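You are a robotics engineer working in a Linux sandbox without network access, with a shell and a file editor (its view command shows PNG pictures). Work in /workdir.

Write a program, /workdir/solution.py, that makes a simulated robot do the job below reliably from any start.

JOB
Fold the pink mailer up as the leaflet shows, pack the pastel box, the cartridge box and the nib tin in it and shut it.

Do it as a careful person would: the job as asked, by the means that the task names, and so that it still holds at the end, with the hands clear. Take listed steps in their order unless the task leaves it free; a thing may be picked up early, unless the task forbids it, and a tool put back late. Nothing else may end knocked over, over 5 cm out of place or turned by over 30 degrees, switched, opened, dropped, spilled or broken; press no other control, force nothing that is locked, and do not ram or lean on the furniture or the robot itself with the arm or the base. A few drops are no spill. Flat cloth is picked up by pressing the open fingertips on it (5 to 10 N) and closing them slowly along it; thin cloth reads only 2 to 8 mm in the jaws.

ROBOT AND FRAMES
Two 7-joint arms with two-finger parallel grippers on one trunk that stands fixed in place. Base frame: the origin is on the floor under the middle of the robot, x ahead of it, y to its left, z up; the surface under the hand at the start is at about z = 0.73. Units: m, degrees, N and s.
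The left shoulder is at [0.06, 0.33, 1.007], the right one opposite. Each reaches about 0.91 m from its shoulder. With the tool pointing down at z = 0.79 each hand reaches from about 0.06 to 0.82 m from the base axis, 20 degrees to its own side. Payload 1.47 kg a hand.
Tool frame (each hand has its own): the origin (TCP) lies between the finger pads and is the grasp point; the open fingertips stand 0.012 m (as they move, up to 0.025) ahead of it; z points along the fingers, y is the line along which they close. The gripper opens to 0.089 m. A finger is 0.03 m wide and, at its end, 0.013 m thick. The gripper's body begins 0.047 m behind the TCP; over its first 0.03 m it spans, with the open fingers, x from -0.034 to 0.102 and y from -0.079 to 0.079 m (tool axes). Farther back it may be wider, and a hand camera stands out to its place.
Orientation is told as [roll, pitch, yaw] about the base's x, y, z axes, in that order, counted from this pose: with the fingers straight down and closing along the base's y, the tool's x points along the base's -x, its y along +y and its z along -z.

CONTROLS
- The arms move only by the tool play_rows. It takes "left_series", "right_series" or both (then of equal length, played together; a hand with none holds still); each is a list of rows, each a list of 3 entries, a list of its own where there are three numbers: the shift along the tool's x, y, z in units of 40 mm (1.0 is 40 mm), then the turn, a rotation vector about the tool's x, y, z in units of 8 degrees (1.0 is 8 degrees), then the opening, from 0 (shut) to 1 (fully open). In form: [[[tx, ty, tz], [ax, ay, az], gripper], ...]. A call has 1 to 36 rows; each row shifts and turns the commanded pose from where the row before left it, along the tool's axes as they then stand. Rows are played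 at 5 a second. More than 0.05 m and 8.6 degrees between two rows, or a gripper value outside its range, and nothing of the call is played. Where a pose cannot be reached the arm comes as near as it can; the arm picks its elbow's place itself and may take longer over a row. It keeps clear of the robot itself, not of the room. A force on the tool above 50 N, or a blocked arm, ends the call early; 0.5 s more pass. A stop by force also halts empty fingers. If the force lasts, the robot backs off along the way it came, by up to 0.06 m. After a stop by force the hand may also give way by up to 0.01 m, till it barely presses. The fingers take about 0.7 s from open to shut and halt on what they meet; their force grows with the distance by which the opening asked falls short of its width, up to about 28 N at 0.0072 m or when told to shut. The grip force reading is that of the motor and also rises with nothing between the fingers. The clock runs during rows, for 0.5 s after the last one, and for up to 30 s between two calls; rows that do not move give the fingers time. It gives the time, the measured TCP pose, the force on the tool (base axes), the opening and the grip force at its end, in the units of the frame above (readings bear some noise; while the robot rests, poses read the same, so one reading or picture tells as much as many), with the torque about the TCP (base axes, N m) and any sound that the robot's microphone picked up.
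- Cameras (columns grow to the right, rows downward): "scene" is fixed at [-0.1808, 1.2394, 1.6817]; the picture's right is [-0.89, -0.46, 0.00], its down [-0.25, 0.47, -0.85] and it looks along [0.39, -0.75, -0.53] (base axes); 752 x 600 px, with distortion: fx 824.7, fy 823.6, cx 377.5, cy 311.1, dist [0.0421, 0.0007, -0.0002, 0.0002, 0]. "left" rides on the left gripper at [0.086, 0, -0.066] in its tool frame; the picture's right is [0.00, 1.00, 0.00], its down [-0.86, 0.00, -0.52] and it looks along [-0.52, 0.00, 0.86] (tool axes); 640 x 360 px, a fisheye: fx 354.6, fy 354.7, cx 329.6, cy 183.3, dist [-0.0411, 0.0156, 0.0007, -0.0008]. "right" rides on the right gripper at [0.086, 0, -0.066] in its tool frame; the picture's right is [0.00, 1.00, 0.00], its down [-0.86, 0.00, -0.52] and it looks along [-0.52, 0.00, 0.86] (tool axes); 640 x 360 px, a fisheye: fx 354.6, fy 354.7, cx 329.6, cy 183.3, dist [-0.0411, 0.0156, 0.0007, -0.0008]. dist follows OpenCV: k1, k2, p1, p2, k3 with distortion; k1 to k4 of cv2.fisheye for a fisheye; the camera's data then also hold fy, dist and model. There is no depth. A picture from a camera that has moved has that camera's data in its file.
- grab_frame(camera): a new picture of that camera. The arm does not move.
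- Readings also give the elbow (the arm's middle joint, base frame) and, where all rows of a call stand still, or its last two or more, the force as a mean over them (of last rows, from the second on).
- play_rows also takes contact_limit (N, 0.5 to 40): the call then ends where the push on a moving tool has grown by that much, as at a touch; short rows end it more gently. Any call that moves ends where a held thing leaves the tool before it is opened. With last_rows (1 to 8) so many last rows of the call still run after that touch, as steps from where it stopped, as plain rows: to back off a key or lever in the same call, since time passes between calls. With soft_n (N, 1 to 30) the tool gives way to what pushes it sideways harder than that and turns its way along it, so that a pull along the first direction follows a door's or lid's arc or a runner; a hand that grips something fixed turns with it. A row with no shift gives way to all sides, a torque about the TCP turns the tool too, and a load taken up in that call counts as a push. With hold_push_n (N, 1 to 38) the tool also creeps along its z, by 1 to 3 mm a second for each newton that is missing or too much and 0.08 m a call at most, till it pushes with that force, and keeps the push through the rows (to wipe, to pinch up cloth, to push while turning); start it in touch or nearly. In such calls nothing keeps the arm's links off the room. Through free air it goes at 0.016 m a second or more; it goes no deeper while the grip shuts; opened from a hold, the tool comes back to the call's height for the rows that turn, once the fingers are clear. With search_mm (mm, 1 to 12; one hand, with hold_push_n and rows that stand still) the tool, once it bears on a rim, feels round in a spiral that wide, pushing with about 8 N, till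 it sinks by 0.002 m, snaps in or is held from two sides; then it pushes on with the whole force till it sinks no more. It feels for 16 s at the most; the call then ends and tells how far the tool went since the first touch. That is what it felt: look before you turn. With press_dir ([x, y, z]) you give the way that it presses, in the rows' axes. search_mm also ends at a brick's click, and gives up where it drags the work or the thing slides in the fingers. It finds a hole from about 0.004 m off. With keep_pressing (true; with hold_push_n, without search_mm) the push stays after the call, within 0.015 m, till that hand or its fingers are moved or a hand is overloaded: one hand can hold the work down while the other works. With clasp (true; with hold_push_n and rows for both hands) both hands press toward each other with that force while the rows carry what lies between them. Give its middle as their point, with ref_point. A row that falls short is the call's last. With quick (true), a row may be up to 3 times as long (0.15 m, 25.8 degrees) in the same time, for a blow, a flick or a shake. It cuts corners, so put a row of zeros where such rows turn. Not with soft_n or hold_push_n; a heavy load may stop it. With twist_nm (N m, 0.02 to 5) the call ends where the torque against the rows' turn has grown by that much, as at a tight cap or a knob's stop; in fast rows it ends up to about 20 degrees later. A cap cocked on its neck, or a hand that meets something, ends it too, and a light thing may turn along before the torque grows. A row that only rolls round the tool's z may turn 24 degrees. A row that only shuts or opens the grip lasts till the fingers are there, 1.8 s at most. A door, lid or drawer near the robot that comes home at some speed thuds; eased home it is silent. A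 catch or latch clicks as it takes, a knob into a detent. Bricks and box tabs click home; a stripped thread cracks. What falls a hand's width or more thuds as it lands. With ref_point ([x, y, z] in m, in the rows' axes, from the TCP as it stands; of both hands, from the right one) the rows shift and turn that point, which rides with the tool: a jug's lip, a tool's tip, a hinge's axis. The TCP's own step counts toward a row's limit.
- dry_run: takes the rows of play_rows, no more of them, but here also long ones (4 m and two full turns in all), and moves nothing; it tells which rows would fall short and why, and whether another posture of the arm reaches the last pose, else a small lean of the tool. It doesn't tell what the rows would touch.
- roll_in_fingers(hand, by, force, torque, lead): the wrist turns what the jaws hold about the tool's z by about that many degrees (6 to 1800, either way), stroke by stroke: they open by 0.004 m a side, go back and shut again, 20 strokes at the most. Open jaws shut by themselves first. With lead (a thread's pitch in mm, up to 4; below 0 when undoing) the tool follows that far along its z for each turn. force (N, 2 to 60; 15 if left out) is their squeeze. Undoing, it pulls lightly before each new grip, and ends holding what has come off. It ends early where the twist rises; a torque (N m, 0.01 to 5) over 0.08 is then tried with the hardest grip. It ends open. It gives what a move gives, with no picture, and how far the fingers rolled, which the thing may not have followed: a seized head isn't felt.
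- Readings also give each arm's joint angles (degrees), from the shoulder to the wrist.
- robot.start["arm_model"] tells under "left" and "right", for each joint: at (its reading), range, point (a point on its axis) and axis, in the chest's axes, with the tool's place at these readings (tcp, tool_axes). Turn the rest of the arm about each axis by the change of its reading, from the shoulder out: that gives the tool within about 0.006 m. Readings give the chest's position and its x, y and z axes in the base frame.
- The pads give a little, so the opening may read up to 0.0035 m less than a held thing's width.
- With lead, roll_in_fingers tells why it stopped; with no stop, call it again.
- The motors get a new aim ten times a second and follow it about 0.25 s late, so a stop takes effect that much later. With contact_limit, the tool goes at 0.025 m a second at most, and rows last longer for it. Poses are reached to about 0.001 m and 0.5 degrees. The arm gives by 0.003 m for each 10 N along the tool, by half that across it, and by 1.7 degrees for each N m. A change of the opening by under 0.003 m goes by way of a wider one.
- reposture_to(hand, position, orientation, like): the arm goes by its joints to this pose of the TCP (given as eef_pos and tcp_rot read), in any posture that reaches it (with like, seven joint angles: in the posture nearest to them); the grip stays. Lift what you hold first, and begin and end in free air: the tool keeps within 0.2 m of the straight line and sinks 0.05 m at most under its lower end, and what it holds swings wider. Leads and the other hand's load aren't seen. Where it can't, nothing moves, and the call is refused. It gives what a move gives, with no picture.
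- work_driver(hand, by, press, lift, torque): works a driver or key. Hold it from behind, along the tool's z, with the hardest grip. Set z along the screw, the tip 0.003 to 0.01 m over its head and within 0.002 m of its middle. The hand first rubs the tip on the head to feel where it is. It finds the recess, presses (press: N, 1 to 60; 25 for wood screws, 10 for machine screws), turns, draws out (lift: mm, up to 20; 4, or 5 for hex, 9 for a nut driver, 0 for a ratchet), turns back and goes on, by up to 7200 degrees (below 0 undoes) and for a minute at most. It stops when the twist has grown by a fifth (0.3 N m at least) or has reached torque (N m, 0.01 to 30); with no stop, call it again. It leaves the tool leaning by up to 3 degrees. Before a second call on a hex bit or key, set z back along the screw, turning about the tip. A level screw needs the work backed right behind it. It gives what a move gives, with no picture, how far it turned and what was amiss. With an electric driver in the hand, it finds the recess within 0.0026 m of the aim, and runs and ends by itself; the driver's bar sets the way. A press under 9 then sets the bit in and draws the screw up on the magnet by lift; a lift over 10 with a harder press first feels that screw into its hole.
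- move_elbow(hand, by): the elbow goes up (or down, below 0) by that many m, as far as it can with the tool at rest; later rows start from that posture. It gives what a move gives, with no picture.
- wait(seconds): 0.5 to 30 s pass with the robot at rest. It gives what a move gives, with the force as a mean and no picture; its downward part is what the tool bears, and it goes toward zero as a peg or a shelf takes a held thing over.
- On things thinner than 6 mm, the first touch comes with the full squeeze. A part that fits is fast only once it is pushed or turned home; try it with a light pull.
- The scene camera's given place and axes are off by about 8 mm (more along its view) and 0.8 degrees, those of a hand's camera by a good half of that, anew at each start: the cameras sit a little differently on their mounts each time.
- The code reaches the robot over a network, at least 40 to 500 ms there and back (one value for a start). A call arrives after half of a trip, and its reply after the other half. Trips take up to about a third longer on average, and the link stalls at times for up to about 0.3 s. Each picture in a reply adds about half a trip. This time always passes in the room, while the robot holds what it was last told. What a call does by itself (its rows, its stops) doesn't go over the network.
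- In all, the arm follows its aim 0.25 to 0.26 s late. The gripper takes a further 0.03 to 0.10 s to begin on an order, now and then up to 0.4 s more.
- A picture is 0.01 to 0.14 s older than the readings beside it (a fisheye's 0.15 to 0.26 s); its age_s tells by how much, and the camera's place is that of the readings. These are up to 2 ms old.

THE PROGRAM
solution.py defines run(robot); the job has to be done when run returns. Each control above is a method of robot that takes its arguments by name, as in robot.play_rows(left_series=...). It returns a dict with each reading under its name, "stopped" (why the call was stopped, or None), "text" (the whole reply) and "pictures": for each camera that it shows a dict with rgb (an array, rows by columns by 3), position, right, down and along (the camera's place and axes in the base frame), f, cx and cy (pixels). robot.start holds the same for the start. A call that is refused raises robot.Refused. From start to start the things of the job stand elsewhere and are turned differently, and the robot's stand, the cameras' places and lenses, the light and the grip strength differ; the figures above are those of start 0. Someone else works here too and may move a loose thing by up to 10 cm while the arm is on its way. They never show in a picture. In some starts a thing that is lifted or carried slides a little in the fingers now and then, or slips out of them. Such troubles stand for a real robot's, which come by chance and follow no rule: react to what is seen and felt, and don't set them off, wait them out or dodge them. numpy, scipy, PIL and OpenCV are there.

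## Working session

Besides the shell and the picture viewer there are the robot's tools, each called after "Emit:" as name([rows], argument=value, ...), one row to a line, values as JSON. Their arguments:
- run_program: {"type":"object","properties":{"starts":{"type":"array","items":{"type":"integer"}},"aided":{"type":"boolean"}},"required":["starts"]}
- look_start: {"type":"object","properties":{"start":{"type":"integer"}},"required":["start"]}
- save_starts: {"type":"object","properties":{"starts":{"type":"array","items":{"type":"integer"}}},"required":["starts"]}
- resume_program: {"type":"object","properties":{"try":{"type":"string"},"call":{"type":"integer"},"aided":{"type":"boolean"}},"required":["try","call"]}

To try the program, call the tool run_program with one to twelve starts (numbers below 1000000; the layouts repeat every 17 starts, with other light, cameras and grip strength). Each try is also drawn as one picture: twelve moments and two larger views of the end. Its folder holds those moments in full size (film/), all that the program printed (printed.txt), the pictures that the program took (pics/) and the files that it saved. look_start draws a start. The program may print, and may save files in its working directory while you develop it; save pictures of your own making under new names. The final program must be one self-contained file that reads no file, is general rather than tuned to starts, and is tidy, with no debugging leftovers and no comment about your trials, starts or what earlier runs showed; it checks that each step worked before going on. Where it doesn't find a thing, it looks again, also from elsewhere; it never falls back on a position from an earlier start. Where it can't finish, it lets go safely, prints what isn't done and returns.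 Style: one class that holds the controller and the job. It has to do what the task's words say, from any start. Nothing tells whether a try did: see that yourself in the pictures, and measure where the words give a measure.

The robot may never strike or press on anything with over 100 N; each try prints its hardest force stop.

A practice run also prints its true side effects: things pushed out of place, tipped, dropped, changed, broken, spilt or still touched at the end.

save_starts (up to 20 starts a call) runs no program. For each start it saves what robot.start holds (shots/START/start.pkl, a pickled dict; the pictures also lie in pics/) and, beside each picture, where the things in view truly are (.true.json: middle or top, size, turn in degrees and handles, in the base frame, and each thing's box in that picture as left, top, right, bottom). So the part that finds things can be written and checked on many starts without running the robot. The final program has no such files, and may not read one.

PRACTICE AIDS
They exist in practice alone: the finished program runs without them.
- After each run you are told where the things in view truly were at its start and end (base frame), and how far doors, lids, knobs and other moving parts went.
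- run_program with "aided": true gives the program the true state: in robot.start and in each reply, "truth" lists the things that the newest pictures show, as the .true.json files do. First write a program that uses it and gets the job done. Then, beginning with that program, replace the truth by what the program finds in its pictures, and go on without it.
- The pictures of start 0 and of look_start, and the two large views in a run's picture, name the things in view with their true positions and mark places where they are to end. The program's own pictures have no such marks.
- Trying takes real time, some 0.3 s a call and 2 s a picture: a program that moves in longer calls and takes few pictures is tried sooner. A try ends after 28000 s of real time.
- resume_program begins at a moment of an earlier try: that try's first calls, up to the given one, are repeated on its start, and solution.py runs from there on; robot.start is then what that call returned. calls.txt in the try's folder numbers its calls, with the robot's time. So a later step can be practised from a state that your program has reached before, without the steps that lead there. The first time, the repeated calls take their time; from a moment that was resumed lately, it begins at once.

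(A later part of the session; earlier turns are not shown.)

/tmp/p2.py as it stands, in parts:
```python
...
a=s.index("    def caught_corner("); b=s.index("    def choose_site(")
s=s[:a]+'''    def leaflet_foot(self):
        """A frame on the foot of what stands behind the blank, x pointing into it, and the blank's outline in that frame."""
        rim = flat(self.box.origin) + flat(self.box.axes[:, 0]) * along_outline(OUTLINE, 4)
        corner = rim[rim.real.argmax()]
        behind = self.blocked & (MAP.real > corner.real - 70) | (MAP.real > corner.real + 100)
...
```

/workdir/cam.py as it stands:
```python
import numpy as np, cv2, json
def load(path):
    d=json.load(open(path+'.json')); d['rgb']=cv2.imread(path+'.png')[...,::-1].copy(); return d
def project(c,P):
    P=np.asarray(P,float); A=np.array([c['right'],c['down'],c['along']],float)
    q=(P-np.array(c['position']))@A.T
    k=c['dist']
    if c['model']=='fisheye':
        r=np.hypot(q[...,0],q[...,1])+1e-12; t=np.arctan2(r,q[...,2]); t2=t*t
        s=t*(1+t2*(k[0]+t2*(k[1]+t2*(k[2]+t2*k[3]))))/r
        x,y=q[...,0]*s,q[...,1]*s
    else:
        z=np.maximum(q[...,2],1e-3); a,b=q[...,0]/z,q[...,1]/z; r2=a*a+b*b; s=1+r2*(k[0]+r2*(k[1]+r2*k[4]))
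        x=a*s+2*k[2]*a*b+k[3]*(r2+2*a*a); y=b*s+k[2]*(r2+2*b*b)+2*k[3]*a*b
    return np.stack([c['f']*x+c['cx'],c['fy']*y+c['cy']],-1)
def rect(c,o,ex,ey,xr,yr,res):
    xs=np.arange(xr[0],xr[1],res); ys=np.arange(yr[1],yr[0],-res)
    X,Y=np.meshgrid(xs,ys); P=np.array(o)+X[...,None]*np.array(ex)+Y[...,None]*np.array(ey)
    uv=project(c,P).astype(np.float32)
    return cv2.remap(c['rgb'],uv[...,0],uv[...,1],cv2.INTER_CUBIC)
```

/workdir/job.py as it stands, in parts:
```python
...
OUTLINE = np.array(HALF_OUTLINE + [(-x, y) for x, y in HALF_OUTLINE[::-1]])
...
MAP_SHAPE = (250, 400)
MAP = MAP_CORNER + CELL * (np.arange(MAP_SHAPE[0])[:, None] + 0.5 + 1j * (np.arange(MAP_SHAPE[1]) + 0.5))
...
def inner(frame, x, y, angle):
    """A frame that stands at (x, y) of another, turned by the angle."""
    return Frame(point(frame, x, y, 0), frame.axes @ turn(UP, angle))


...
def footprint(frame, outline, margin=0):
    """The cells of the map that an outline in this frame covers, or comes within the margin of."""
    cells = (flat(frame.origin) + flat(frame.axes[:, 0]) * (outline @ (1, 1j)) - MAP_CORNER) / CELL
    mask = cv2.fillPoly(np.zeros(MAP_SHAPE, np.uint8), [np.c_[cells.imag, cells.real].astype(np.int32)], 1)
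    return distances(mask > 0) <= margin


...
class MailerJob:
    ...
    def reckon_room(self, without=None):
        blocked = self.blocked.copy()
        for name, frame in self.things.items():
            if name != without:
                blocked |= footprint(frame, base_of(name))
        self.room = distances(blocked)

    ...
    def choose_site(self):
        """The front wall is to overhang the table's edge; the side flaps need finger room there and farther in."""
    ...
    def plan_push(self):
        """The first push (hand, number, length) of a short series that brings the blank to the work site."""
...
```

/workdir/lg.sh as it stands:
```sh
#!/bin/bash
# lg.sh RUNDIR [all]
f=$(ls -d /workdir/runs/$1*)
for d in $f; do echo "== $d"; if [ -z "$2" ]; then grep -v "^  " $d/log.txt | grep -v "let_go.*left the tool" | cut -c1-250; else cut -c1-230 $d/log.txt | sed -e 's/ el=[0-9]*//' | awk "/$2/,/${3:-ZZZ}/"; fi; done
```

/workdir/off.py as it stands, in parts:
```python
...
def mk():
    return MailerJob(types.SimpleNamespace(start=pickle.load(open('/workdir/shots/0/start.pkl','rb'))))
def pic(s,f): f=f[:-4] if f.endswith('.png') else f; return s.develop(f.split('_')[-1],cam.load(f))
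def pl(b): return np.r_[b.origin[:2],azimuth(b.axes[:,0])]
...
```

```bash
cd /workdir; grep -h "ALL\|drag_back" runs/137_start78/log.txt runs/137_start85/log.txt | cut -c1-170; ./lg.sh 137_start86
```

```text
ALL car [20.3 -6.5 12. ] yaw -0 tilt 0;
ALL pas [ 2.5  0.2 12. ] yaw -0 tilt 0; car [48.3 -5.6 11. ] yaw -0 tilt 0;
  321 l t=780 fly:402<drag_back:821 tip=[  2.2 -22.3 114.7] err=[0.  1.1 1. ] F=[0.6 0.8 0.4] gap=0.2 q=[11, 37, 51, 98, -47, 58, -97] el=1221 oF=[ 0.7 -2.1 21.7]
  322 l t=783 drag_back:822<pack_thing:1386 tip=[  2.4 -23.   28.2] err=[0.2 0.3 1.5] F=[-0.5  0.   0.2] gap=0.2 q=[16, 45, 44, 100, -54, 50, -91] el=1188 oF=[ 0.1 -1.2 2
  323 l t=784 press:461<drag_back:823 tip=[  2.6 -23.3  26.1] err=[0.4 0.  0.9] F=[ 0.2 -0.  -0.2] gap=0.2 q=[16, 45, 44, 100, -54, 50, -91] el=1189 oF=[ 0.6 -1.8 21.5]
  324 l t=786 press:461<drag_back:823 tip=[  2.4 -23.3  24.3] err=[0.2 0.  0.8] F=[-0.1 -0.1 -0.1] gap=0.2 q=[16, 45, 44, 100, -55, 50, -91] el=1187 oF=[ 0.4 -1.8 21.4]
  325 l t=787 press:461<drag_back:823 tip=[  2.4 -23.4  23.8] err=[ 0.2 -0.1  1.9] F=[-0.2  0.5  1.3] gap=0.2 q=[16, 45, 44, 100, -55, 50, -91] el=1187 oF=[ 0.6 -1.2 21.2
  326 l t=788 press:461<drag_back:823 tip=[  2.4 -23.4  23.8] err=[ 0.2 -0.1  3. ] F=[-0.5  0.4  3.9] gap=0.2 q=[16, 45, 44, 100, -55, 50, -91] el=1187 oF=[ 0.2 -1.2 21. 
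  327 l t=790 drag_back:824<pack_thing:1386 tip=[  3.6 -19.5  23.7] err=[ 1.3 -1.   2.9] F=[-0.4 -1.1  3.1] gap=0.2 q=[15, 46, 45, 99, -55, 51, -91] el=1182 oF=[ 0.4 -1.5
  328 l t=791 drag_back:825<pack_thing:1386 tip=[  2.1 -18.2  32.2] err=[-0.1  0.3  1.4] F=[-0.3 -0.7  0.1] gap=0.2 q=[15, 45, 46, 100, -54, 51, -92] el=1190 oF=[-0.1 -2.
  329 l t=793 leave_box:804<drag_back:826 tip=[  1.9 -80.4 110.5] err=[-0.3 -0.4  0.5] F=[-0.6 -0.6 -0.1] gap=0.2 q=[11, 32, 54, 107, -46, 56, -91] el=1236 oF=[-0.2 -2.2 
ALL pas [ 2.7  4.2 12. ] yaw -0 tilt 0; car [48.3 -5.6 11. ] yaw -0 tilt 0;
ALL pas [ 2.7  4.2 12. ] yaw -0 tilt 0; car [48.4 -4.6 11. ] yaw -0 tilt 0; nib [-43.8  -8.1  11. ] yaw -0 tilt 0;
  348 l t=828 fly:402<drag_back:821 tip=[-43.5 -23.7 113.6] err=[ 0.6 -0.2  0.9] F=[-0.6  0.8  0.2] gap=0.0 q=[-82, -30, 126, 111, 21, 44, -142] el=1244 oF=[ 0.4 -1.1 20.
  349 l t=830 drag_back:822<pack_thing:1386 tip=[-44.  -24.2  26.5] err=[ 0.  -0.8  0.8] F=[ 0.4 -0.5  0.5] gap=0.0 q=[-88, -39, 135, 113, 30, 34, -147] el=1212 oF=[ 0.6 
  350 l t=832 press:461<drag_back:823 tip=[-44.1 -24.6  25.5] err=[-0.1 -1.2  1.2] F=[-0.4  0.2 -0. ] gap=0.0 q=[-88, -39, 135, 113, 30, 34, -147] el=1210 oF=[ 0.8 -0.6 2
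  351 l t=833 press:461<drag_back:823 tip=[-43.7 -24.3  23.5] err=[ 0.3 -0.9  0.8] F=[-0.1 -0.1  0.1] gap=0.0 q=[-88, -39, 136, 113, 30, 34, -147] el=1211 oF=[ 0.8 -1.2 2
  352 l t=834 press:461<drag_back:823 tip=[-43.7 -24.3  22.5] err=[ 0.3 -0.9  1.4] F=[-0.6 -0.6  2.2] gap=0.0 q=[-89, -40, 136, 113, 30, 34, -147] el=1211 oF=[ 1.  -1.  1
  353 l t=836 press:461<drag_back:823 tip=[-42.9 -23.9  22.7] err=[ 1.2 -0.5  2.3] F=[-0.9 -1.3  4.2] gap=0.0 q=[-89, -40, 136, 112, 30, 34, -147] el=1207 oF=[ 0.6 -0.7 1
  354 l t=837 drag_back:824<pack_thing:1386 tip=[-43.2 -20.   22.5] err=[ 0.8 -1.2  2.1] F=[-0.8 -1.2  4.2] gap=0.0 q=[-89, -40, 136, 112, 31, 34, -147] el=1208 oF=[ 0.6 
  355 l t=838 drag_back:825<pack_thing:1386 tip=[-44.2 -19.7  31.1] err=[-0.2 -0.9  0.7] F=[-0.7 -0.2 -0.4] gap=0.0 q=[-89, -39, 135, 112, 30, 35, -147] el=1209 oF=[ 0.4 
  356 l t=840 leave_box:804<drag_back:826 tip=[-44.6 -80.7 111.1] err=[-0.6 -0.7  1.1] F=[-0.  -0.2 -0.1] gap=0.0 q=[-70, -26, 121, 119, 18, 42, -136] el=1258 oF=[ 0.4 -0
ALL pas [ 2.7  4.2 12. ] yaw -0 tilt 0; car [48.4 -4.6 11. ] yaw -0 tilt 0; nib [-42.7  -4.2  11. ] yaw -0 tilt 0;
ALL car [20.5 -6.2 12. ] yaw -0 tilt 0;
ALL pas [ 3.5 -2.1 12. ] yaw 1 tilt 0; car [49.5 -6.2 11. ] yaw -0 tilt 0;
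  363 l t=951 fly:402<drag_back:821 tip=[  4.8 -23.4 114.9] err=[ 2.2 -0.   1.2] F=[-0.4 -1.1  0.9] gap=0.0 q=[-4, 23, 52, 117, -38, 46, -110] el=1264 oF=[ 1.  -1.5 19.6]
  364 l t=953 drag_back:822<pack_thing:1386 tip=[  3.9 -23.1  26.7] err=[ 1.3  0.3 -0. ] F=[-0.6 -0.6 -0.4] gap=0.0 q=[4, 33, 42, 118, -51, 38, -100] el=1236 oF=[-0.1 -1.
  365 l t=955 press:461<drag_back:823 tip=[  3.8 -23.6  25.3] err=[ 1.2 -0.2  0.3] F=[-0.1  0.1  0. ] gap=0.0 q=[4, 33, 42, 118, -51, 38, -99] el=1232 oF=[ 0.7 -1.7 19.5]
  366 l t=956 press:461<drag_back:823 tip=[  3.  -23.5  23.9] err=[ 0.3 -0.1  0.5] F=[0.2 0.1 0.4] gap=0.0 q=[4, 33, 42, 118, -51, 38, -99] el=1232 oF=[ 0.6 -1.8 19.4]
  367 l t=958 press:461<drag_back:823 tip=[  3.3 -22.9  23.8] err=[0.6 0.5 1.9] F=[-0.2 -0.7  2. ] gap=0.0 q=[4, 33, 42, 118, -51, 38, -99] el=1230 oF=[ 0.4 -1.8 19.3]
  368 l t=959 press:461<drag_back:823 tip=[  3.3 -23.   23.8] err=[0.6 0.4 2.7] F=[-1.1 -0.4  4.4] gap=0.0 q=[4, 33, 42, 118, -51, 38, -99] el=1228 oF=[ 0.2 -1.7 19.3]
  369 l t=961 drag_back:824<pack_thing:1386 tip=[  4.4 -19.8  23.8] err=[ 1.7 -2.6  2.7] F=[-1.  -3.6  7. ] gap=0.0 q=[4, 34, 42, 117, -51, 38, -100] el=1230 oF=[ 0.3 -1.
  370 l t=962 drag_back:825<pack_thing:1386 tip=[  2.3 -18.5  31.4] err=[-0.4 -1.4  0.3] F=[-0.3 -1.3 -0.2] gap=0.0 q=[3, 33, 42, 117, -50, 39, -101] el=1235 oF=[ 0.4 -2.
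  371 l t=964 leave_box:804<drag_back:826 tip=[  0.7 -81.4 110.6] err=[-2.  -1.5  0.6] F=[-0.1  0.2 -0.8] gap=0.0 q=[-6, 14, 56, 127, -33, 42, -107] el=1284 oF=[ 0.1 -1.4
ALL pas [ 4.5  0.9 12. ] yaw 1 tilt 0; car [49.5 -5.2 11. ] yaw 1 tilt 0;
ALL pas [ 4.5  0.9 12. ] yaw 1 tilt 0; car [49.5 -5.2 11. ] yaw 1 tilt 0; nib [-42.5  -8.1  11. ] yaw -0 tilt 0;
== /workdir/runs/137_start86
SEE 12 r calibrate:601<survey:620 [ 636.6 -342.4 -170.2] err [ 1.2  0.6 -0.2] q=0.99/0.7 
THING 12 pastel box survey:622<prepare:1289 [444.3   3.5 170. ] 0.97 ([0.448, 0.005, 0.739], 169.0, 0)
THING 12 cartridge box survey:622<prepare:1289 [751.2 -39.3 108. ] 0.97 ([0.75, -0.039, 0.738], -73.0, 0)
THING 12 nib tin survey:622<prepare:1289 [591.3 -19.9 156.4] 0.94 ([0.592, -0.019, 0.738], -21.0, 0)
THING 15 cartridge box pick:728<park:778 [750.4 -39.1 107.4] 0.98 ([0.75, -0.039, 0.738], -73.0, 0)
INHAND 21 cartridge box off [ 0.1 -0.4 -3.2] yaw 0 tilt 1
THING 26 cartridge box park:781<clear_site:771 [689.9 107.3  89.7] 0.97 ([0.69, 0.108, 0.738], -90.0, 0)
THING 28 nib tin pick:728<park:778 [590.1 -17.4 158.9] 0.95 ([0.592, -0.019, 0.738], -21.0, 0)
INHAND 34 nib tin off [ 2.3  0.6 -1.7] yaw 0 tilt 0
THING 39 nib tin park:781<clear_site:771 [681.4 199.   90.9] 0.94 ([0.682, 0.195, 0.738], -90.0, 0)
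THING 41 pastel box pick:728<park:778 [449.6   4.9 169.2] 0.96 ([0.448, 0.005, 0.739], 169.0, 0)
INHAND 47 pastel box off [ 2.2 -0.  -4.4] yaw 0 tilt 0
THING 54 pastel box park:781<clear_site:771 [681.2 291.7  89.6] 0.96 ([0.682, 0.288, 0.739], -90.0, 0)
PUSH ('right', 74, np.float64(8.0)) [ 632.6 -351.5 -164.2]
SEE 62 r track_blank:901<place_blank:894 [ 634.7 -350.9 -165.2] err [ 0.8 -0.2 -0.2] q=0.99/0.2 
PUSH ('right', 12, np.float64(8.0)) [ 639.4 -342.3 -169.2]
SEE 70 r track_blank:901<place_blank:894 [ 639.5 -340.3 -170.1] err [ 0.6 -0.3 -0.1] q=0.99/0.2 
PUSH ('right', 18, np.float64(8.0)) [ 637.5 -348.9 -165.6]
SEE 76 r track_blank:901<place_blank:894 [ 639.7 -351.5 -165.7] err [ 0.5  0.1 -0.1] q=0.98/0.2 
PUSH ('right', 76, np.float64(16.0)) [ 637.5 -369.3 -154.9]
SEE 83 r track_blank:901<place_blank:894 [ 638.3 -369.7 -156.8] err [ 0.4 -0.4 -0.2] q=0.99/0.2 
PUSH ('right', 35, np.float64(16.0)) [ 619.  -379.3 -150.2]
SEE 90 r track_blank:901<place_blank:894 [ 618.8 -380.6 -151.6] err [ 0.1 -0.3 -0.3] q=0.99/0.2 
PUSH ('right', 33, np.float64(8.0)) [ 611.  -386.9 -149.3]
SEE 97 r track_blank:901<place_blank:894 [ 612.1 -382.  -150. ] err [ 0.8 -0.6 -0.2] q=0.99/0.2 
PUSH ('right', 98, np.float64(8.0)) [ 620.5 -378.9 -151.1]
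SEE 104 r track_blank:901<place_blank:894 [ 618.3 -379.4 -151.1] err [ 0.1 -0.8 -0.1] q=0.99/0.2 
PUSH ('right', 33, np.float64(8.0)) [ 610.6 -385.7 -148.7]
SEE 112 r track_blank:901<place_blank:894 [ 611.5 -382.6 -149.5] err [ 0.1 -0.5 -0.2] q=0.99/0.2 
PUSH ('right', 98, np.float64(8.0)) [ 619.9 -379.4 -150.7]
SEE 118 r track_blank:901<place_blank:894 [ 618.8 -379.8 -150.7] err [ 0.7 -0.7 -0. ] q=0.99/0.2 
PUSH ('right', 98, np.float64(8.0)) [ 627.2 -376.8 -151.9]
SEE 124 r track_blank:901<place_blank:894 [ 626.4 -377.5 -151.8] err [ 0.3 -0.3 -0.1] q=0.99/0.2 
!  Traceback (most recent call last):
RuntimeError: no push brings the blank to the front of the table
```

View /workdir/runs/137_start86/film.png

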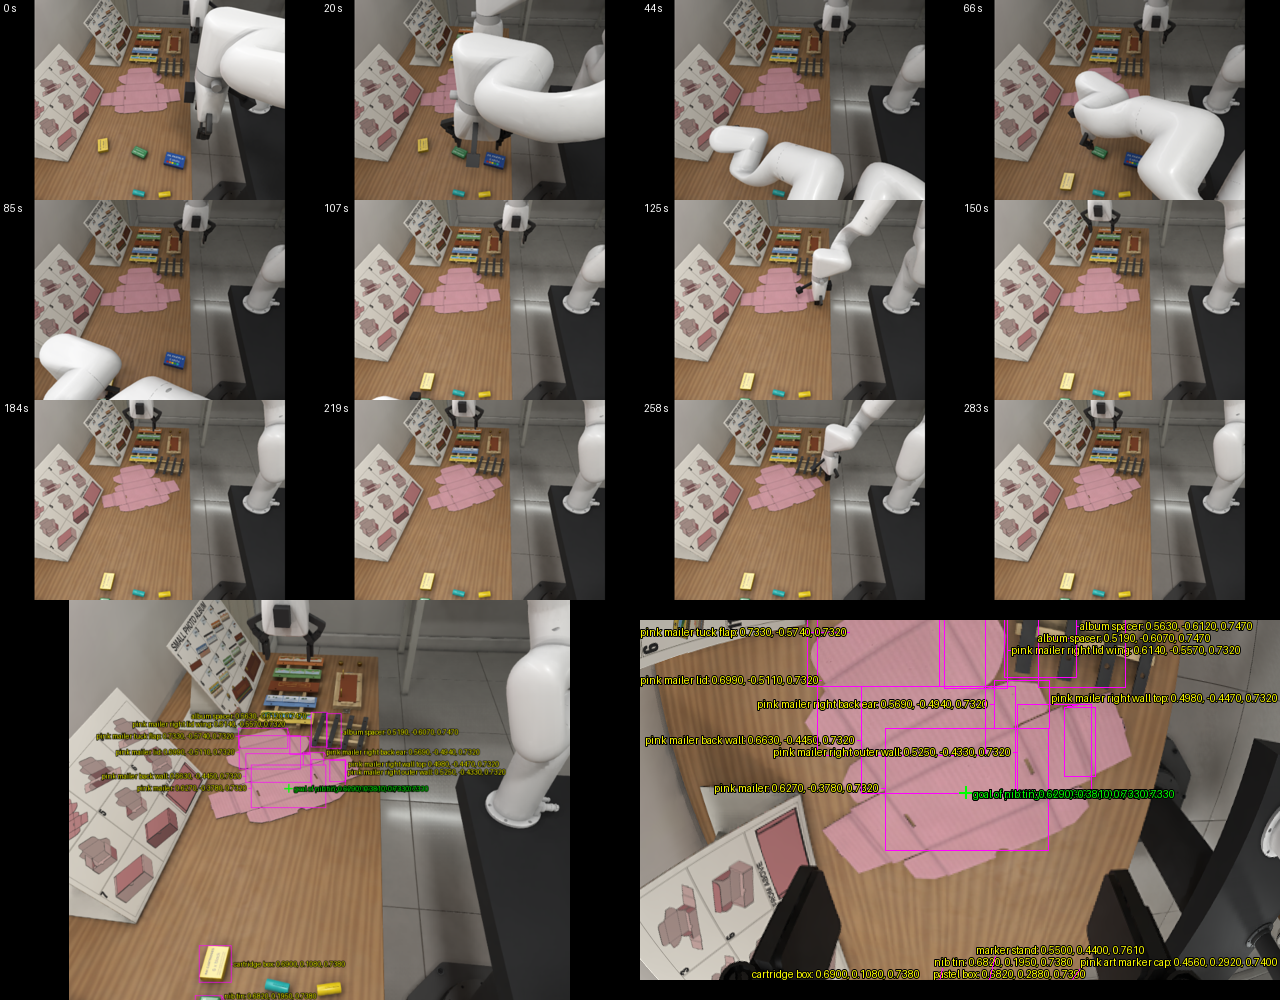

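```bash
cd /workdir; cat off.py; cat t9.py; ls runs/137_start86/pics | head -30; ls -d runs/*_start{1,18,35,52,69}
```

```text
import glob,json,pickle,time,types
from job import *
import cam
np.set_printoptions(precision=1,suppress=True,linewidth=200)
def mk():
    return MailerJob(types.SimpleNamespace(start=pickle.load(open('/workdir/shots/0/start.pkl','rb'))))
def pic(s,f): f=f[:-4] if f.endswith('.png') else f; return s.develop(f.split('_')[-1],cam.load(f))
def pl(b): return np.r_[b.origin[:2],azimuth(b.axes[:,0])]
def draw(s,p,f,box=None,folds=None):
    im=cv2.imread(f).copy(); fr=panel_frames(box or s.box,s.folds if folds is None else folds); K=2
    im=cv2.resize(im,None,fx=K,fy=K,interpolation=cv2.INTER_CUBIC)
    px=mark_pixels(p,s.mount[p.hand],fr)[0]
    for q in px: cv2.circle(im,tuple(np.int32((q+.5)*K*4-2)),3,(255,255,0),-1,16,2)
    m,n,o=match_edges(p,s.mount[p.hand],fr,8)
    for q,k,nn in zip(o,m,n): cv2.circle(im,tuple(np.int32((q+.5)*K*4-2)),6,(0,255,0) if abs((q-px[k])@nn)<2 else (0,0,255),-1,16,2)
    return im
def picmap(run):
    F=sorted(f for f in glob.glob(run+'/pics/*.png') if '/000_' not in f)
    N=[int(l.split()[0]) for l in open(run+'/calls.txt') if 'grab_frame' in l]
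    return dict(zip(N,F))
from off import *
import sys
from multiprocessing import Pool
def one(run):
    try:
        L=[l for l in open(run+'/log.txt') if l.startswith('SEE')][0]
        F=sorted(f for f in glob.glob(run+'/pics/*.png') if '/000_' not in f)[:4]
        s=mk(); P=[pic(s,f) for f in F]
    except Exception as e: return run,repr(e)
    v=sum(s.from_above(p,p.kind) for p in P); labels,n=ndimage.label(v>1); c=np.sort(np.bincount(labels.ravel(),v.ravel()**2)[1:])[-2:]
    return run,pl(s.find_blank(P)),c,L[L.index('['):].split(']')[0]
if __name__=='__main__':
    with Pool(2) as P:
        for r in P.map(one,sorted(glob.glob('runs/12[4789]_*')+glob.glob('runs/131_*'))): print(*r)
000_left.json
000_left.png
000_right.json
000_right.png
000_scene.json
000_scene.png
004_left.json
004_left.png
005_right.json
005_right.png
009_left.json
009_left.png
010_right.json
010_right.png
015_left.json
015_left.png
016_right.json
016_right.png
020_left.json
020_left.png
028_left.json
028_left.png
034_left.json
034_left.png
037_left.json
037_left.png
044_left.json
044_left.png
051_left.json
051_left.png
runs/110_start1
runs/112_start1
runs/124_start18
runs/128_start35
runs/130_start52
runs/132_start69
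runs/134_start69
```

```bash
cd /workdir; cat > t12.py <<'EOF'
from off import *
import sys
def survey(run,parked=True):
    F=sorted(f for f in glob.glob(run+'/pics/*.png') if '/000_' not in f)[:6]
    s=mk(); P=[pic(s,f) for f in F]
    s.circle=lambda *a:[P[0:2],P[2:4],P[4:6]]; s.seek=lambda *a:inner(s.table,600,300,0)
    s.survey(); s.choose_site(); s.P=P
    return s
def chart(s,extra=()):
    im=np.full(MAP_SHAPE+(3,),255,np.uint8); im[s.blocked]=(90,90,90); im[footprint(s.box,OUTLINE)]=(200,170,255)
    im[MAP.real<s.edge]=(220,220,200)
    for e in extra: im[footprint(e,OUTLINE)&~ndimage.binary_erosion(footprint(e,OUTLINE))]=(0,0,255)
    return cv2.resize(im[::-1,::-1][:, 100:],None,fx=2,fy=2,interpolation=0)
if __name__=='__main__':
    ims=[]
    for run in sys.argv[1:]:
        s=survey('runs/'+run); s.things={}; s.reckon_room(); print(run,pl(s.box),s.edge,s.site,s.plan_push()); ims.append(chart(s))
    ims+=[ims[0]*0]*(len(ims)%2)
    cv2.imwrite('v/a.png',np.vstack([np.hstack(ims[k:k+2]) for k in range(0,len(ims),2)]))
EOF
python3 t12.py 137_start86 134_start69 130_start52 128_start35; grep -h PUSH runs/134_start69/log.txt runs/130_start52/log.txt runs/128_start35/log.txt
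```

```text
137_start86 [ 636.6 -342.4 -170.2] 380.0 (509-128j) ('right', 74, np.float64(8.0))
134_start69 [ 636.9 -341.9 -169.9] 380.0 (509-128j) ('right', 76, np.float64(16.0))
130_start52 [ 638.4 -341.2 -170.1] 380.0 (509-128j) ('right', 76, np.float64(28.0))
128_start35 [ 638.2 -341.  -169.9] 380.0 (509-128j) ('right', 76, np.float64(16.0))
PUSH ('right', 76, np.float64(16.0)) [ 633.3 -359.4 -159.1]
PUSH ('right', 58, np.float64(62.0)) [ 652.1 -313.2 -136.2]
PUSH ('right', 62, np.float64(154.0)) [ 641.6 -163.9 -123.1]
PUSH ('right', 35, np.float64(104.0)) [ 615.1 -302.3  -80.2]
PUSH ('right', 52, np.float64(128.0)) [ 539.6 -193.9 -102.7]
PUSH ('right', 52, np.float64(104.0)) [ 511.3 -106.4 -114.4]
PUSH ('left', 15, np.float64(44.0)) [ 468.5 -129.8  -89.6]
PUSH ('right', 76, np.float64(16.0)) [ 634.7 -358.6 -159.1]
PUSH ('right', 74, np.float64(16.0)) [ 632.1 -374.6 -147.8]
PUSH ('right', 64, np.float64(128.0)) [ 638.4 -244.9 -152.4]
PUSH ('right', 86, np.float64(154.0)) [ 576.1 -105.7 -147.1]
PUSH ('left', 31, np.float64(154.0)) [ 514.4 -283.7 -122.2]
PUSH ('right', 62, np.float64(154.0)) [ 446.2 -162.6 -103. ]
PUSH ('right', 42, np.float64(44.0)) [ 453.2 -138.5  -88.1]
PUSH ('right', 28, np.float64(16.0)) [ 460.  -127.5  -89.8]
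```

View /workdir/v/a.png

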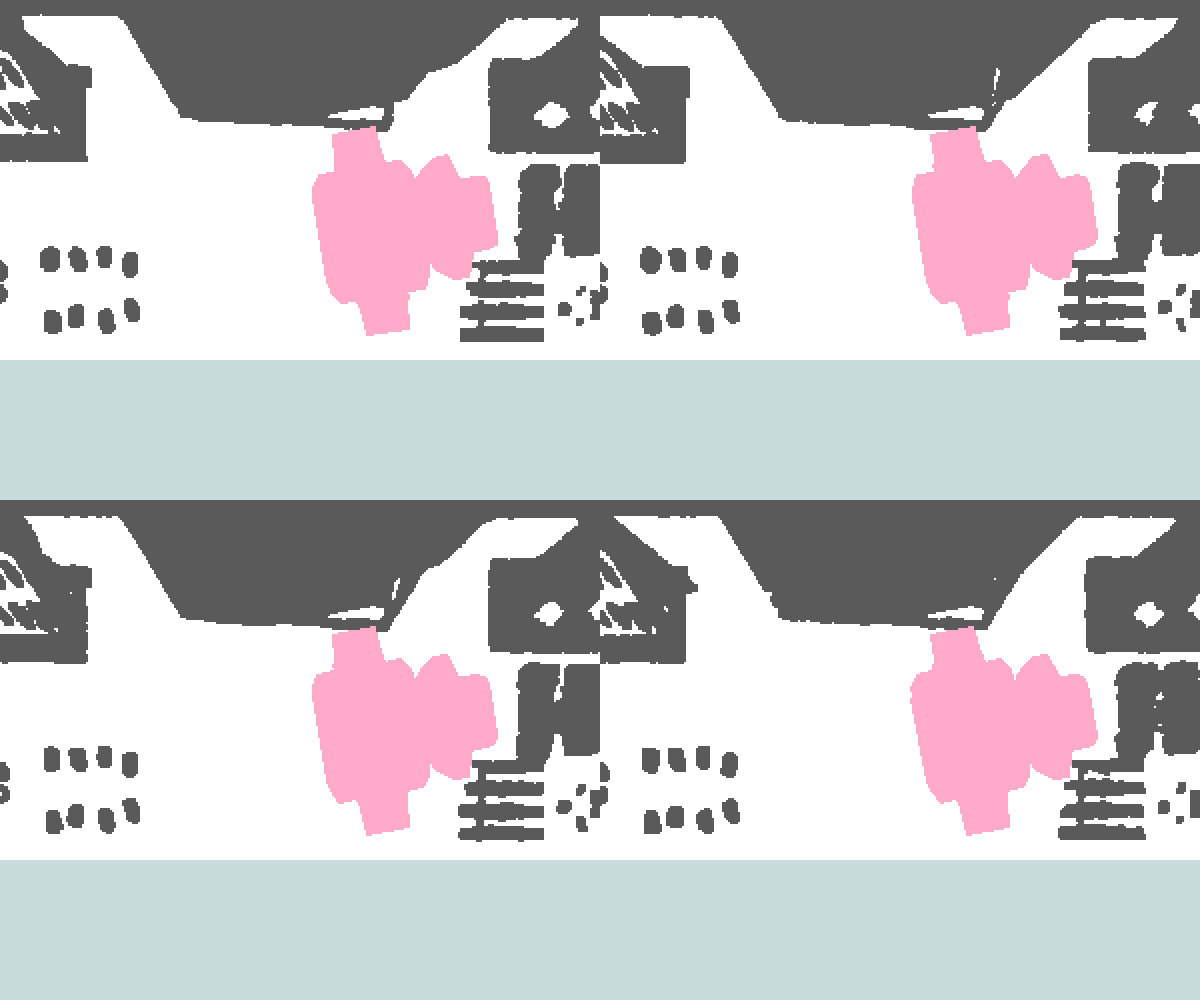

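```bash
cd /workdir; grep -n -i "drag" *.py | grep -v "^job_v[3-8]\|^solution\|^job.py" | head -20; for r in $(ls runs | sort -n | head -14); do echo "== $r"; head -c 700 runs/$r/printed.txt; done; ls runs/$(ls runs | sort -n | head -1)
```

```text
job_v1.py:461:        """Drags the box by its front wall to another place."""
job_v2.py:922:        """Drags the box by its front wall to another place."""
== 002_start0
go right [0.45, -0.14, 0.98] 1.11 []
time: 1.5
left_eef_pos: [0.4225, 0.1889, 1.0441]
left_tcp_rot: [0.0, 0.0, 0.1]
left_contact_force: [-0.6, 0.3, 0.3]
left_moment: [0.04, 0.01, -0.01]
left_finger_gap: 0.0887
left_f== 003_start0
[1] a r t=1.7 p=[ 0.4478 -0.2374  0.87  ] err=[-2.2  2.6  0. ] rerr=[-0.  -0.1 -0. ] F=[-1.2  0.6  0.7] M=[-0.01, -0.03, 0.0] gap=0.0
[2] w r t=3.1 p=[ 0.4482 -0.2374  0.8702] err=[-1.8  2.6  0.2] rerr=[-0.1 -0.2  0. ] F=[ 0.4 -0.1  0.2] M=[-0.01, 0.0, -0.01] gap=0.0
[3] w r t=4.4 p=[ 0.4482 -0.2374  0.8702] err=[-1.8  2.6  0.2] rerr=[-0.  -0.2 -0. ] F=[ 0.2  0.  -1. ] M=[0.04, -0.02, 0.01] gap=0.0
[4] a r t=6.7 p=[ 0.4466 -0.0972  0.8968] err=[-3.4  2.8 -3.2] rerr=[ 0.2  0.2 -0. ] F=[-0.5  0.4  0.9] M=[0.01, 0.03, 0.03] gap=0.0
[5] w r t=8.1 p=[ 0.4466 -0.0973  0.8968] err=[-3.4  2.7 -3.2] rerr=[ 0.2  0.2 -0. ] F=[-0.5  0.  -0.2] M=[0.03, -0.01, -0.02] gap=0.0
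[[ 0.      1.      0.    ]
 [ == 004_start0
[1] a r t=1.8 p=[ 0.4479 -0.2363  0.8706] err=[-2.1  3.7  0.6] rerr=[ 0.2 -0.1  0. ] F=[-1.   0.9  0.9] M=[-0.03, -0.03, 0.02] gap=0.0
[2] still r t=2.8 p=[ 0.4484 -0.2373  0.8703] err=[-1.6  2.7  0.3] rerr=[-0.  -0.2 -0. ] F=[-0.3  0.1 -0.3] M=[0.0, -0.03, -0.01] gap=0.0
[3] 2mm r t=3.9 p=[ 0.4488 -0.2384  0.8682] err=[-1.2  1.6  0.2] rerr=[-0.  -0.1 -0. ] F=[ 0.9 -0.5  0.2] M=[0.0, 0.0, -0.04] gap=0.0
[4] 10mm slow r t=5.8 p=[ 0.4497 -0.2402  0.859 ] err=[-0.3 -0.2  1. ] rerr=[ 0.1 -0.1 -0. ] F=[-0.5  0.4  0.9] M=[-0.04, 0.02, 0.04] gap=0.0
[5] slow r t=9.6 p=[ 0.4511 -0.1008  0.899 ] err=[ 1.1 -0.8 -1. ] rerr=[ 0.1 -0.  -0. ] F=[-0.5 -0.3 -0.2] M=[0.02, 0.05, 0.0] gap=0.0
[6] slow r t=11.== 005_start0
[[-0.9744  0.2039  0.0951]
 [ 0.225   0.8831  0.4118]
 [-0.      0.4226 -0.9063]] [[ 0.225   0.9744  0.    ]
 [ 0.9744 -0.225   0.    ]
 [ 0.      0.     -1.    ]]
[1] r r t=4.6 p=[ 0.3435 -0.1995  0.7686] err=[-1.   0.9  0.9] rerr=[-0.2  0.   0.2] F=[ 0.1 -0.6  0.1] M=[-0.02, 0.02, -0.03] gap=0.0
  STOP stopped in row 13 (right hand): the force on the tool changed by as much as was asked; the commanded pose now lies on the row's line, as far along as the tool got
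[2] touch r t=8.2 p=[ 0.3444 -0.2002  0.758 ] err=[0. 0. 0.] rerr=[0. 0. 0.] F=[-0.7 -0.7  1.5] M=[-0.01, -0.03, 0.0] gap=0.0
ut the tool's z of: [110.0, -70.0]
chest position: [-0.0001, -0.0, 1.007]
chest axes: [[1.0, 0.0, 0.0], [== 006_start0
  STOP stopped in row 6 (left hand): the force on the tool changed by as much as was asked; the commanded pose now lies on the row's line, as far along as the tool got
[2] edge l t=25.1 p=[ 0.2383 -0.0478  0.7567] err=[0. 0. 0.] rerr=[0. 0. 0.] F=[ 1.3 -0.7  0.9] M=[0.0, -0.02, -0.04] gap=0.0002
[2] edge r t=25.1 p=[ 0.3445 -0.2002  0.7581] err=[0.  0.  0.2] rerr=[0. 0. 0.] F=[1.1 1.2 1.2] M=[0.03, 0.0, 0.03] gap=0.0
-112.78712777920772
[3] 20 l t=28.4 p=[ 0.2441 -0.0477  0.7734] err=[0.7 0.5 0. ] rerr=[-0.1  0.   0. ] F=[-0.2  0.1  0.9] M=[-0.02, 0.01, 0.04] gap=0.0002
[3] 20 r t=28.4 p=[ 0.3445 -0.2002  0.7581] err=[0.  0.  0.2] rerr=[0. 0. 0.] F=[0.7 0.8 0.6] M=[0.01, -0.02, 0.0] gap=0.0
== 007_start0
hold tip [ -55.2 -115.9    0.1] F [-0.  -0.3 -0.3] hold [ 2.6 -1.4 11.7]
: [0.122, -0.5489, 1.1963]
right joints allow a turn about the tool's z of: [120.0, -70.0]
chest position: [-0.0003, -0.0, 1.007]
chest axes: [[1.0, 0.0, 0.0002], [0.0, 1.0, 0.0], [-0.0002, 0.0, 1.0]]
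-114 tip [ -54.7 -114.5    0.8] F [-0.7 -0.6  1. ] hold [ 2.8 -0.4 11.8]
-112 tip [ -54.3 -113.6    1.7] F [-0.8 -1.2  3.1] hold [ 2.8 -1.4 11. ]
-110 tip [ -54.7 -111.2    2.6] F [ 0.9 -1.6  1.6] hold [ 2.5  0.1 11.2]
-108 tip [ -54.4 -110.3    2.4] F [-0.8 -3.4  5.4] hold [ 2.6 -0.4 11.7]
10 tip [ -54.9 -108.    11. ] F [-0.4 -0.2  0.4] hold [ 3.  -1.1 11. ]
20 tip [ -55.4 -105.1   20.5] F [-0.5  0.5  0.4] hold [ 3.  -0.== 008_start0
-222 tip [-221.3   27.6    1. ] F [ 0.2 -0.1 -0.1]
-220 tip [-219.9   28.2    1.1] F [ 0.1 -0.   0.1]
-218 tip [-218.4   28.3    1. ] F [-0.   0.1  0.2]
-216 tip [-215.3   27.8    0.6] F [-0.2  0.   0.3]
-214 tip [-214.2   27.9    0.7] F [-0.8 -0.2  0.8]
-212 tip [-211.7   28.5    2.1] F [-1.5 -1.4  4.4]
-210 tip [-210.4   28.3    2.3] F [-1.3 -1.5  4. ]
-208 tip [-206.4   28.     2.3] F [-2.5 -1.9  6.6]
-206 tip [-205.4   27.8    2.5] F [-2.1 -1.6  6.9]
-204 tip [-203.9   28.3    2.4] F [-2.5 -2.3  7. ]
-226 tip [-220.5   28.1    0. ] F [-3.5 -1.3  8.9]
-224 tip [-218.    30.     2.2] F [-2.2 -2.5 13.2]
-222 tip [-216.3   30.4    2.4] F [-3.4 -3.1 11.8]
-220 tip [-214.3   31.3    2.5] F [-5== 009_start0
== 010_start0
roll 0 [ 0.002  0.002 -1.   ] 24.4 10.88
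roll 8 [-0.    -0.137 -0.991] 24.9 6.98
roll 16 [-0.003 -0.274 -0.962] 25.4 9.57
roll 25 [-0.005 -0.421 -0.907] 25.0 13.05
roll 35 [-0.002 -0.576 -0.817] 24.4 12.55
roll 45 [ 0.    -0.71  -0.705] 23.3 11.56
roll 55 [-0.007 -0.812 -0.584] 22.7 12.4
pitch 0 [ 0.005  0.    -1.   ] 26.1 13.34
pitch 8 [ 0.134  0.    -0.991] 26.2 7.18
pitch 16 [ 0.272  0.    -0.962] 27.4 6.8
pitch 25 [ 0.423 -0.002 -0.906] 28.3 13.87
pitch 35 [ 0.575 -0.003 -0.818] 28.5 9.68
pitch 45 [ 0.705 -0.001 -0.71 ] 27.8 10.43
pitch 55 [ 0.821 -0.003 -0.571] 26.3 14.1
== 011_start0
[[ 0.9744 -0.225   0.    ]
 [-0.225  -0.9744  0.    ]
 [ 0.      0.     -1.    ]]
-125 tip [ -55.5 -124.6    0.2] F [0.3 0.2 0.5] hold [ 2.5 -1.3 11.9]
-121 tip [ -55.2 -120.7    0. ] F [ 0.1  0.1 -0. ] hold [ 2.6 -1.4 11.6]
-118 tip [ -55.  -118.3    0.1] F [-1.  -2.7  3.5] hold [ 2.7 -1.4 12.4]
-116 tip [ -55.  -118.3    0.1] F [-1.4 -5.6  5.3] hold [ 1.4 -2.2 11.7]
10 tip [ -55.5 -114.5    9.6] F [ 0.1  0.1 -0.1] hold [ 1.2 -0.1 11.6]
20 tip [ -55.4 -112.    19.2] F [-0.4 -0.2 -0.3] hold [ 1.1  0.4 11.8]
   truth  [0.338, -0.125, 0.731] (-104.0, 0) {'fw': 1}
46 tip [-55.5 -98.7  39.4] F [ 0.1 -0.  -0.2] hold [ 1.1 -0.  13. ]
   truth  [0.338, -0.125, 0.731] (-104.0, 0) {'fw': 1}
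off tip [== 012_start0
  SHORT ['left hand out of reach, approached as far as the arm can: row 16 (row 16: the arm would meet the other arm; short by 0.005 m and 0.0 degrees)']
-122 tip [ -24.1 -121.8    0. ] F [-1.52 -0.56  3.72] hold [ 2.4 -2.  13.2]
-116 tip [ -23.2 -118.1   -0.1] F [-1.57 -4.57  6.79] hold [ 2.4 -1.2 13.6]
10 tip [ -23.8 -117.4    6.7] F [ 0.98 -3.42 -0.29] hold [ 2.5 -0.2 13.5]
20 tip [ -24.1 -116.3   16.3] F [-0.01 -7.04 -0.44] hold [ 1.8 -0.2 12.5]
   truth  [0.338, -0.125, 0.736] (-103.0, 5) {'bw': 5, 'fw': 2, 'low': 1, 'row': 1}
46 tip [ -23.7 -107.9   34.8] F [ -0.23 -13.61   1.59] hold [ 1.3  7.5 14.2]
   truth  [0.344, -0.126, 0.74] (-103.0, 10) {'bw': 10, 'fw': 7, 'low': 1, 'row': 2}
== 013_start0
over A [ 29.7 -35.8  11.6] B [  29.9 -109.7    9.8] gap 0.0739 0.1 F [ 0.1 -0.3 -0.4] M [-0.01 -0.02 -0.03]
down A [ 26.2 -32.    0.1] B [  25.8 -108.3   -3. ] gap 0.0764 4.5 F [ 1.4  3.7 10.9] M [ 0.46 -0.06 -0.03]
close A [ 26.1 -36.6   1.2] B [  26.3 -106.4   -2.5] gap 0.0699 23.3 F [ -0.7 -16.2  15.4] M [ 0.9   0.   -0.23]
10 A [ 28.4 -33.6   1. ] B [ 28.4 -97.9  11.5] gap 0.0651 1.6 F [0.  2.2 6. ] M [ 0.21 -0.01  0.01]
   truth  [0.343, -0.126, 0.731] (-103.0, 0) {}
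20 A [ 29.4 -34.    1.4] B [ 29.7 -94.8  23. ] gap 0.0645 0.4 F [-0.6  0.9  3.4] M [ 0.14 -0.01  0.  ]
   truth  [0.343, -0.127, 0.731] (-103.0, 0) {}
30 A [ 28.4 -36.3   1.1] B [ 28.3 -91.   32.5] gap 0.0631 0.8 F [-0.9  1== 014_start0
down A [-1.2 41.4  2.2] B [ -0.9 -30.6   2.7] gap 0.072 6.3 F [ 4.8 -1.3 16.9] M [-0.11 -0.1   0.1 ]
  STOP stopped in row 3 (right hand): the force on the tool passed its limit at 50 N (the reading
Traceback (most recent call last):
  File "solution.py", line 21, in run
    b.go(h,(p+A(0.05,0,0),rz(13)@Rr,g),step=0.004,rstep=2,hold=2); sh('drag')
                                                                   ~~^^^^^^^^
  File "solution.py", line 16, in sh
    print(t,'A',np== 015_start0
down [ 0.3365 -0.1266  0.7451] [0.0, 0.0, -12.8] gap 0.089 F [-1.4 -1.   3. ] M [-0.04, 0.04, 0.02]
x12 [ 0.3487 -0.1267  0.7452] [0.0, 0.0, -12.9] gap 0.089 F [-1.4 -0.3  3. ] M [0.02, 0.03, 0.0]
x30 [ 0.3793 -0.127   0.7452] [0.0, 0.0, -12.9] gap 0.089 F [-0.1  0.   4.6] M [0.0, 0.0, 0.02]
[('front wall', [0.28, -0.107, 0.732]), ('lid', [0.501, -0.16, 0.732]), ('back wall', [0.428, -0.143, 0.732])]
   truth  [0.354, -0.125, 0.731] (-104.0, 0) {}
turn [ 0.3796 -0.1267  0.7452] [0.0, -0.1, -0.3] gap 0.089 F [-1.9 -0.6  5.2] M [-0.05, -0.01, -0.13]
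[('front wall', [0.28, -0.107, 0.732]), ('lid', [0.501, -0.16, 0.732]), ('back wall', [0.428, -0.143, 0.731])]
   truth  [0.354, -0.125, 0.731] (-calls.txt
film.png
printed.txt
solution.py
```

```bash
cd /workdir; cat runs/015_start0/solution.py; cut -c1-200 runs/015_start0/printed.txt; for r in 016 017; do echo == $r; cat runs/${r}_*/solution.py | head -40;  cut -c1-160 runs/${r}_*/printed.txt | head -30; done
```

```text
import sys; sys.path.insert(0,'/workdir')
from lib import *
O=A(0.336,-0.1255,0.73); RM=rz(-103)
def run(robot):
    b=Bot(robot); h='right'
    def sh(t):
        p,R=b.pose(h); print(t,p,b.r[h+'_tcp_rot'],'gap',b.r[h+'_finger_gap'],'F',b.F(h),'M',b.r[h+'_moment'])
    def look():
        b.pic(h); print([ (k,b.truth[k]['centre']) for k in ('front wall','lid','back wall') if k in b.truth]); b.angles()
    R=E(0,0,-13)
    b.go(h,(O+A(0,0,0.15),R,1),(O+A(0,0,0.018),R,1),step=0.02,hold=2)
    b.go(h,(None,),hold=6,hold_push_n=4); sh('down'); b.sync(h)
    b.go(h,(b.cmd[h][0]+A(0.012,0,0),),step=0.002,hold_push_n=4); sh('x12'); b.sync(h)
    b.go(h,(b.cmd[h][0]+A(0.03,0,0),),step=0.003,hold_push_n=4); sh('x30'); b.sync(h)
    look()
    b.go(h,(b.cmd[h][0],E(0,0,0)),rstep=2,hold_push_n=4); sh('turn'); b.sync(h)
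    look()
    b.go(h,(b.cmd[h][0]+A(0,0.03,0),),step=0.003,hold_push_n=4); sh('y30'); b.sync(h)
    look()
    b.go(h,(b.cmd[h][0]+A(0,0,0.1),),step=0.02); look()
down [ 0.3365 -0.1266  0.7451] [0.0, 0.0, -12.8] gap 0.089 F [-1.4 -1.   3. ] M [-0.04, 0.04, 0.02]
x12 [ 0.3487 -0.1267  0.7452] [0.0, 0.0, -12.9] gap 0.089 F [-1.4 -0.3  3. ] M [0.02, 0.03, 0.0]
x30 [ 0.3793 -0.127   0.7452] [0.0, 0.0, -12.9] gap 0.089 F [-0.1  0.   4.6] M [0.0, 0.0, 0.02]
[('front wall', [0.28, -0.107, 0.732]), ('lid', [0.501, -0.16, 0.732]), ('back wall', [0.428, -0.143, 0.732])]
   truth  [0.354, -0.125, 0.731] (-104.0, 0) {}
turn [ 0.3796 -0.1267  0.7452] [0.0, -0.1, -0.3] gap 0.089 F [-1.9 -0.6  5.2] M [-0.05, -0.01, -0.13]
[('front wall', [0.28, -0.107, 0.732]), ('lid', [0.501, -0.16, 0.732]), ('back wall', [0.428, -0.143, 0.731])]
   truth  [0.354, -0.125, 0.731] (-103.0, 0) {}
y30 [ 0.3788 -0.097   0.7451] [-0.1, 0.0, -0.2] gap 0.0892 F [ 0.1 -1.5  3.2] M [-0.02, -0.01, 0.0]
[('front wall', [0.281, -0.096, 0.732]), ('lid', [0.502, -0.15, 0.732]), ('back wall', [0.429, -0.132, 0.732])]
   truth  [0.355, -0.114, 0.731] (-104.0, 0) {}
[('front wall', [0.281, -0.096, 0.732]), ('lid', [0.502, -0.15, 0.732]), ('back wall', [0.429, -0.132, 0.732])]
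   truth  [0.355, -0.114, 0.732] (-104.0, 0) {}
== 016
import sys; sys.path.insert(0,'/workdir')
from lib import *
O=A(0.3553,-0.114,0.73); RM=rz(-103.7)
def W(x,y,z): return O+RM@A(x,y,z)/1000
def D(*v): return RM@A(*v)
def M(p): return RM.T@(p-O)*1000
def run(robot):
    b=Bot(robot); h='right'
    R=tool([0,0,-1],D(0,1,0)); X=-30
    def at(y,z,phi,gap):
        Rr=rax(D(-1,0,0),phi)@R; gap/=1000
        return (W(X,y,z)-Rr[:,1]*gap/2-Rr[:,2]*ahead(gap),Rr,gap/GAP)
    def sh(t):
        p,R=b.pose(h); g=b.r[h+'_finger_gap']; c=p+R[:,2]*ahead(g)
        print(t,'A',np.round(M(c+R[:,1]*g/2),1),'B',np.round(M(c-R[:,1]*g/2),1),'gap',g,b.r[h+'_finger_force'],'F',np.round(RM.T@A(*b.r[h+'_mean force']),1),'M',np.round(RM.T@b.r[h+'_moment'],2))
    b.go(h,at(-36,80,0,74),at(-36,12,-1.5,74),step=0.02,hold=2); sh('over')
    b.go(h,at(-36,-1,-1.5,74),step=0.003,hold=2); sh('down')
    b.go(h,*[at(-36,-1,-1.5,g) for g in (72,70,68,66,64)],step=0.003,hold=3); sh('close')
    def lift(phi): 
        z=-2+6.8*np.sin(np.radians(max(phi,0)))
        return at(-36,z,phi,64-max(phi,0)/40*3)
    for a in (10,20,30,40):
        b.go(h,*[lift(p) for p in range(a-8,a+1,2)],hold=2); sh(a)
        b.pic(h); b.angles()
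    b.go(h,at(-36,2.4,40,80),step=0.003,hold=3); sh('open')
    b.pic(h); b.angles()
    b.go(h,at(-36,60,20,80),step=0.01,hold=3); b.wait(10)
    b.pic(h); b.angles()
over A [-28.9 -35.   15.3] B [ -29.  -108.9   13.8] gap 0.0739 0.1 F [-0.3 -0.  -0.6] M [-0.    0.01 -0.03]
down A [-28.3 -34.7   2.8] B [ -28.4 -108.5    1.3] gap 0.0739 0.1 F [-0.4 -0.   0.3] M [-0.01  0.02 -0.02]
close A [-29.  -35.1   3.7] B [-28.9 -99.5   2.4] gap 0.0644 1.9 F [ 0.5 -1.8  4.3] M [-0.18 -0.    0.  ]
10 A [-29.2 -33.4   4.1] B [-29.2 -96.1  15. ] gap 0.0636 0.0 F [ 0.4 -0.6  2.2] M [0.08 0.02 0.02]
   truth  [0.359, -0.116, 0.731] (-104.0, 0) {}
20 A [-30.1 -33.1   5.2] B [-30.2 -92.6  26.4] gap 0.0632 0.7 F [0.8 1.1 4.2] M [0.17 0.01 0.01]
   truth  [0.359, -0.116, 0.731] (-104.0, 0) {}
30 A [-30.  -32.4   5.7] B [-30.1 -86.4  36.8] gap 0.0623 0.5 F [-0.2  1.3  4. ] M [ 0.16 -0.01 -0.01]
   truth  [0.358, -0.116, 0.731] (-104.0, 0) {}
40 A [-29.2 -33.    7.2] B [-29.2 -80.8  47.3] gap 0.0623 0.2 F [-0.3  0.5  2.9] M [ 0.09 -0.03  0.  ]
   truth  [0.357, -0.116, 0.731] (-104.0, 0) {}
open A [-29.4 -32.3   6.3] B [-29.4 -94.5  57.9] gap 0.0808 1.0 F [0.4 1.2 2.5] M [ 0.14 -0.02  0.  ]
   truth  [0.357, -0.115, 0.731] (-104.0, 0) {}
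   truth  [0.357, -0.115, 0.732] (-104.0, 0) {}
== 017
import sys; sys.path.insert(0,'/workdir')
from lib import *
O=A(0.3553,-0.114,0.73); RM=rz(-103.7)
def W(x,y,z): return O+RM@A(x,y,z)/1000
def D(*v): return RM@A(*v)
def M(p): return RM.T@(p-O)*1000
def run(robot):
    b=Bot(robot); h='right'
    R=tool([0,0,-1],D(0,1,0)); X=-30
    def at(y,z,phi,gap):
        Rr=rax(D(-1,0,0),phi)@R; gap/=1000
        return (W(X,y,z)-Rr[:,1]*gap/2-Rr[:,2]*ahead(gap),Rr,gap/GAP)
    def sh(t):
        p,R=b.pose(h); g=b.r[h+'_finger_gap']; c=p+R[:,2]*ahead(g)
        print(t,'A',np.round(M(c+R[:,1]*g/2),1),'B',np.round(M(c-R[:,1]*g/2),1),'gap',g,b.r[h+'_finger_force'],'F',np.round(RM.T@A(*b.r[h+'_mean force']),1),'M',np.round(RM.T@b.r[h+'_moment'],2))
    b.go(h,at(-36,80,0,74),at(-36,12,-2,74),step=0.02,hold=2)
    b.go(h,at(-36,8,-2,74),step=0.002,hold=1); b.sync(h); sh('over')
    b.go(h,at(-36,-1.5,-2,74),step=0.003,hold=2); sh('down')
    b.go(h,*[at(-36,-1.5,-2,g) for g in (72,70,68,66,64)],step=0.003,hold=3); sh('close')
    def lift(phi): 
        z=-2+6.8*np.sin(np.radians(max(phi,0)))
        return at(-36,z,phi,64-max(phi,0)/40*3)
    for a in (10,20,30,40):
        b.go(h,*[lift(p) for p in range(a-8,a+1,2)],hold=2); sh(a)
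        b.pic(h); b.angles()
    b.go(h,at(-36,2.4,40,80),step=0.003,hold=3); sh('open')
    b.pic(h); b.angles()
    b.go(h,at(-36,60,20,80),step=0.01,hold=3); b.wait(10)
    b.pic(h); b.angles()
Traceback (most recent call last):
  File "solution.py", line 17, in run
    b.go(h,at(-36,8,-2,74),step=0.002,hold=1); b.sync(h); sh('over')
                                                          ~~^^^^^^^^
  File "solution.py", line 15, in sh
    print(t,'A',np.round(M(c+R[:,1]*g/2),1),'B',np.round(M(c-R[:,1]*g/2),1),'gap',g,b.r[h+'_finger_force'],'F',np.round(RM.T@A(*b.r[h+'_mean force']),1),'M',np.
                                                                                                                                ~~~^^^^^^^^^^^^^^^^^
KeyError: 'right_mean force'
```

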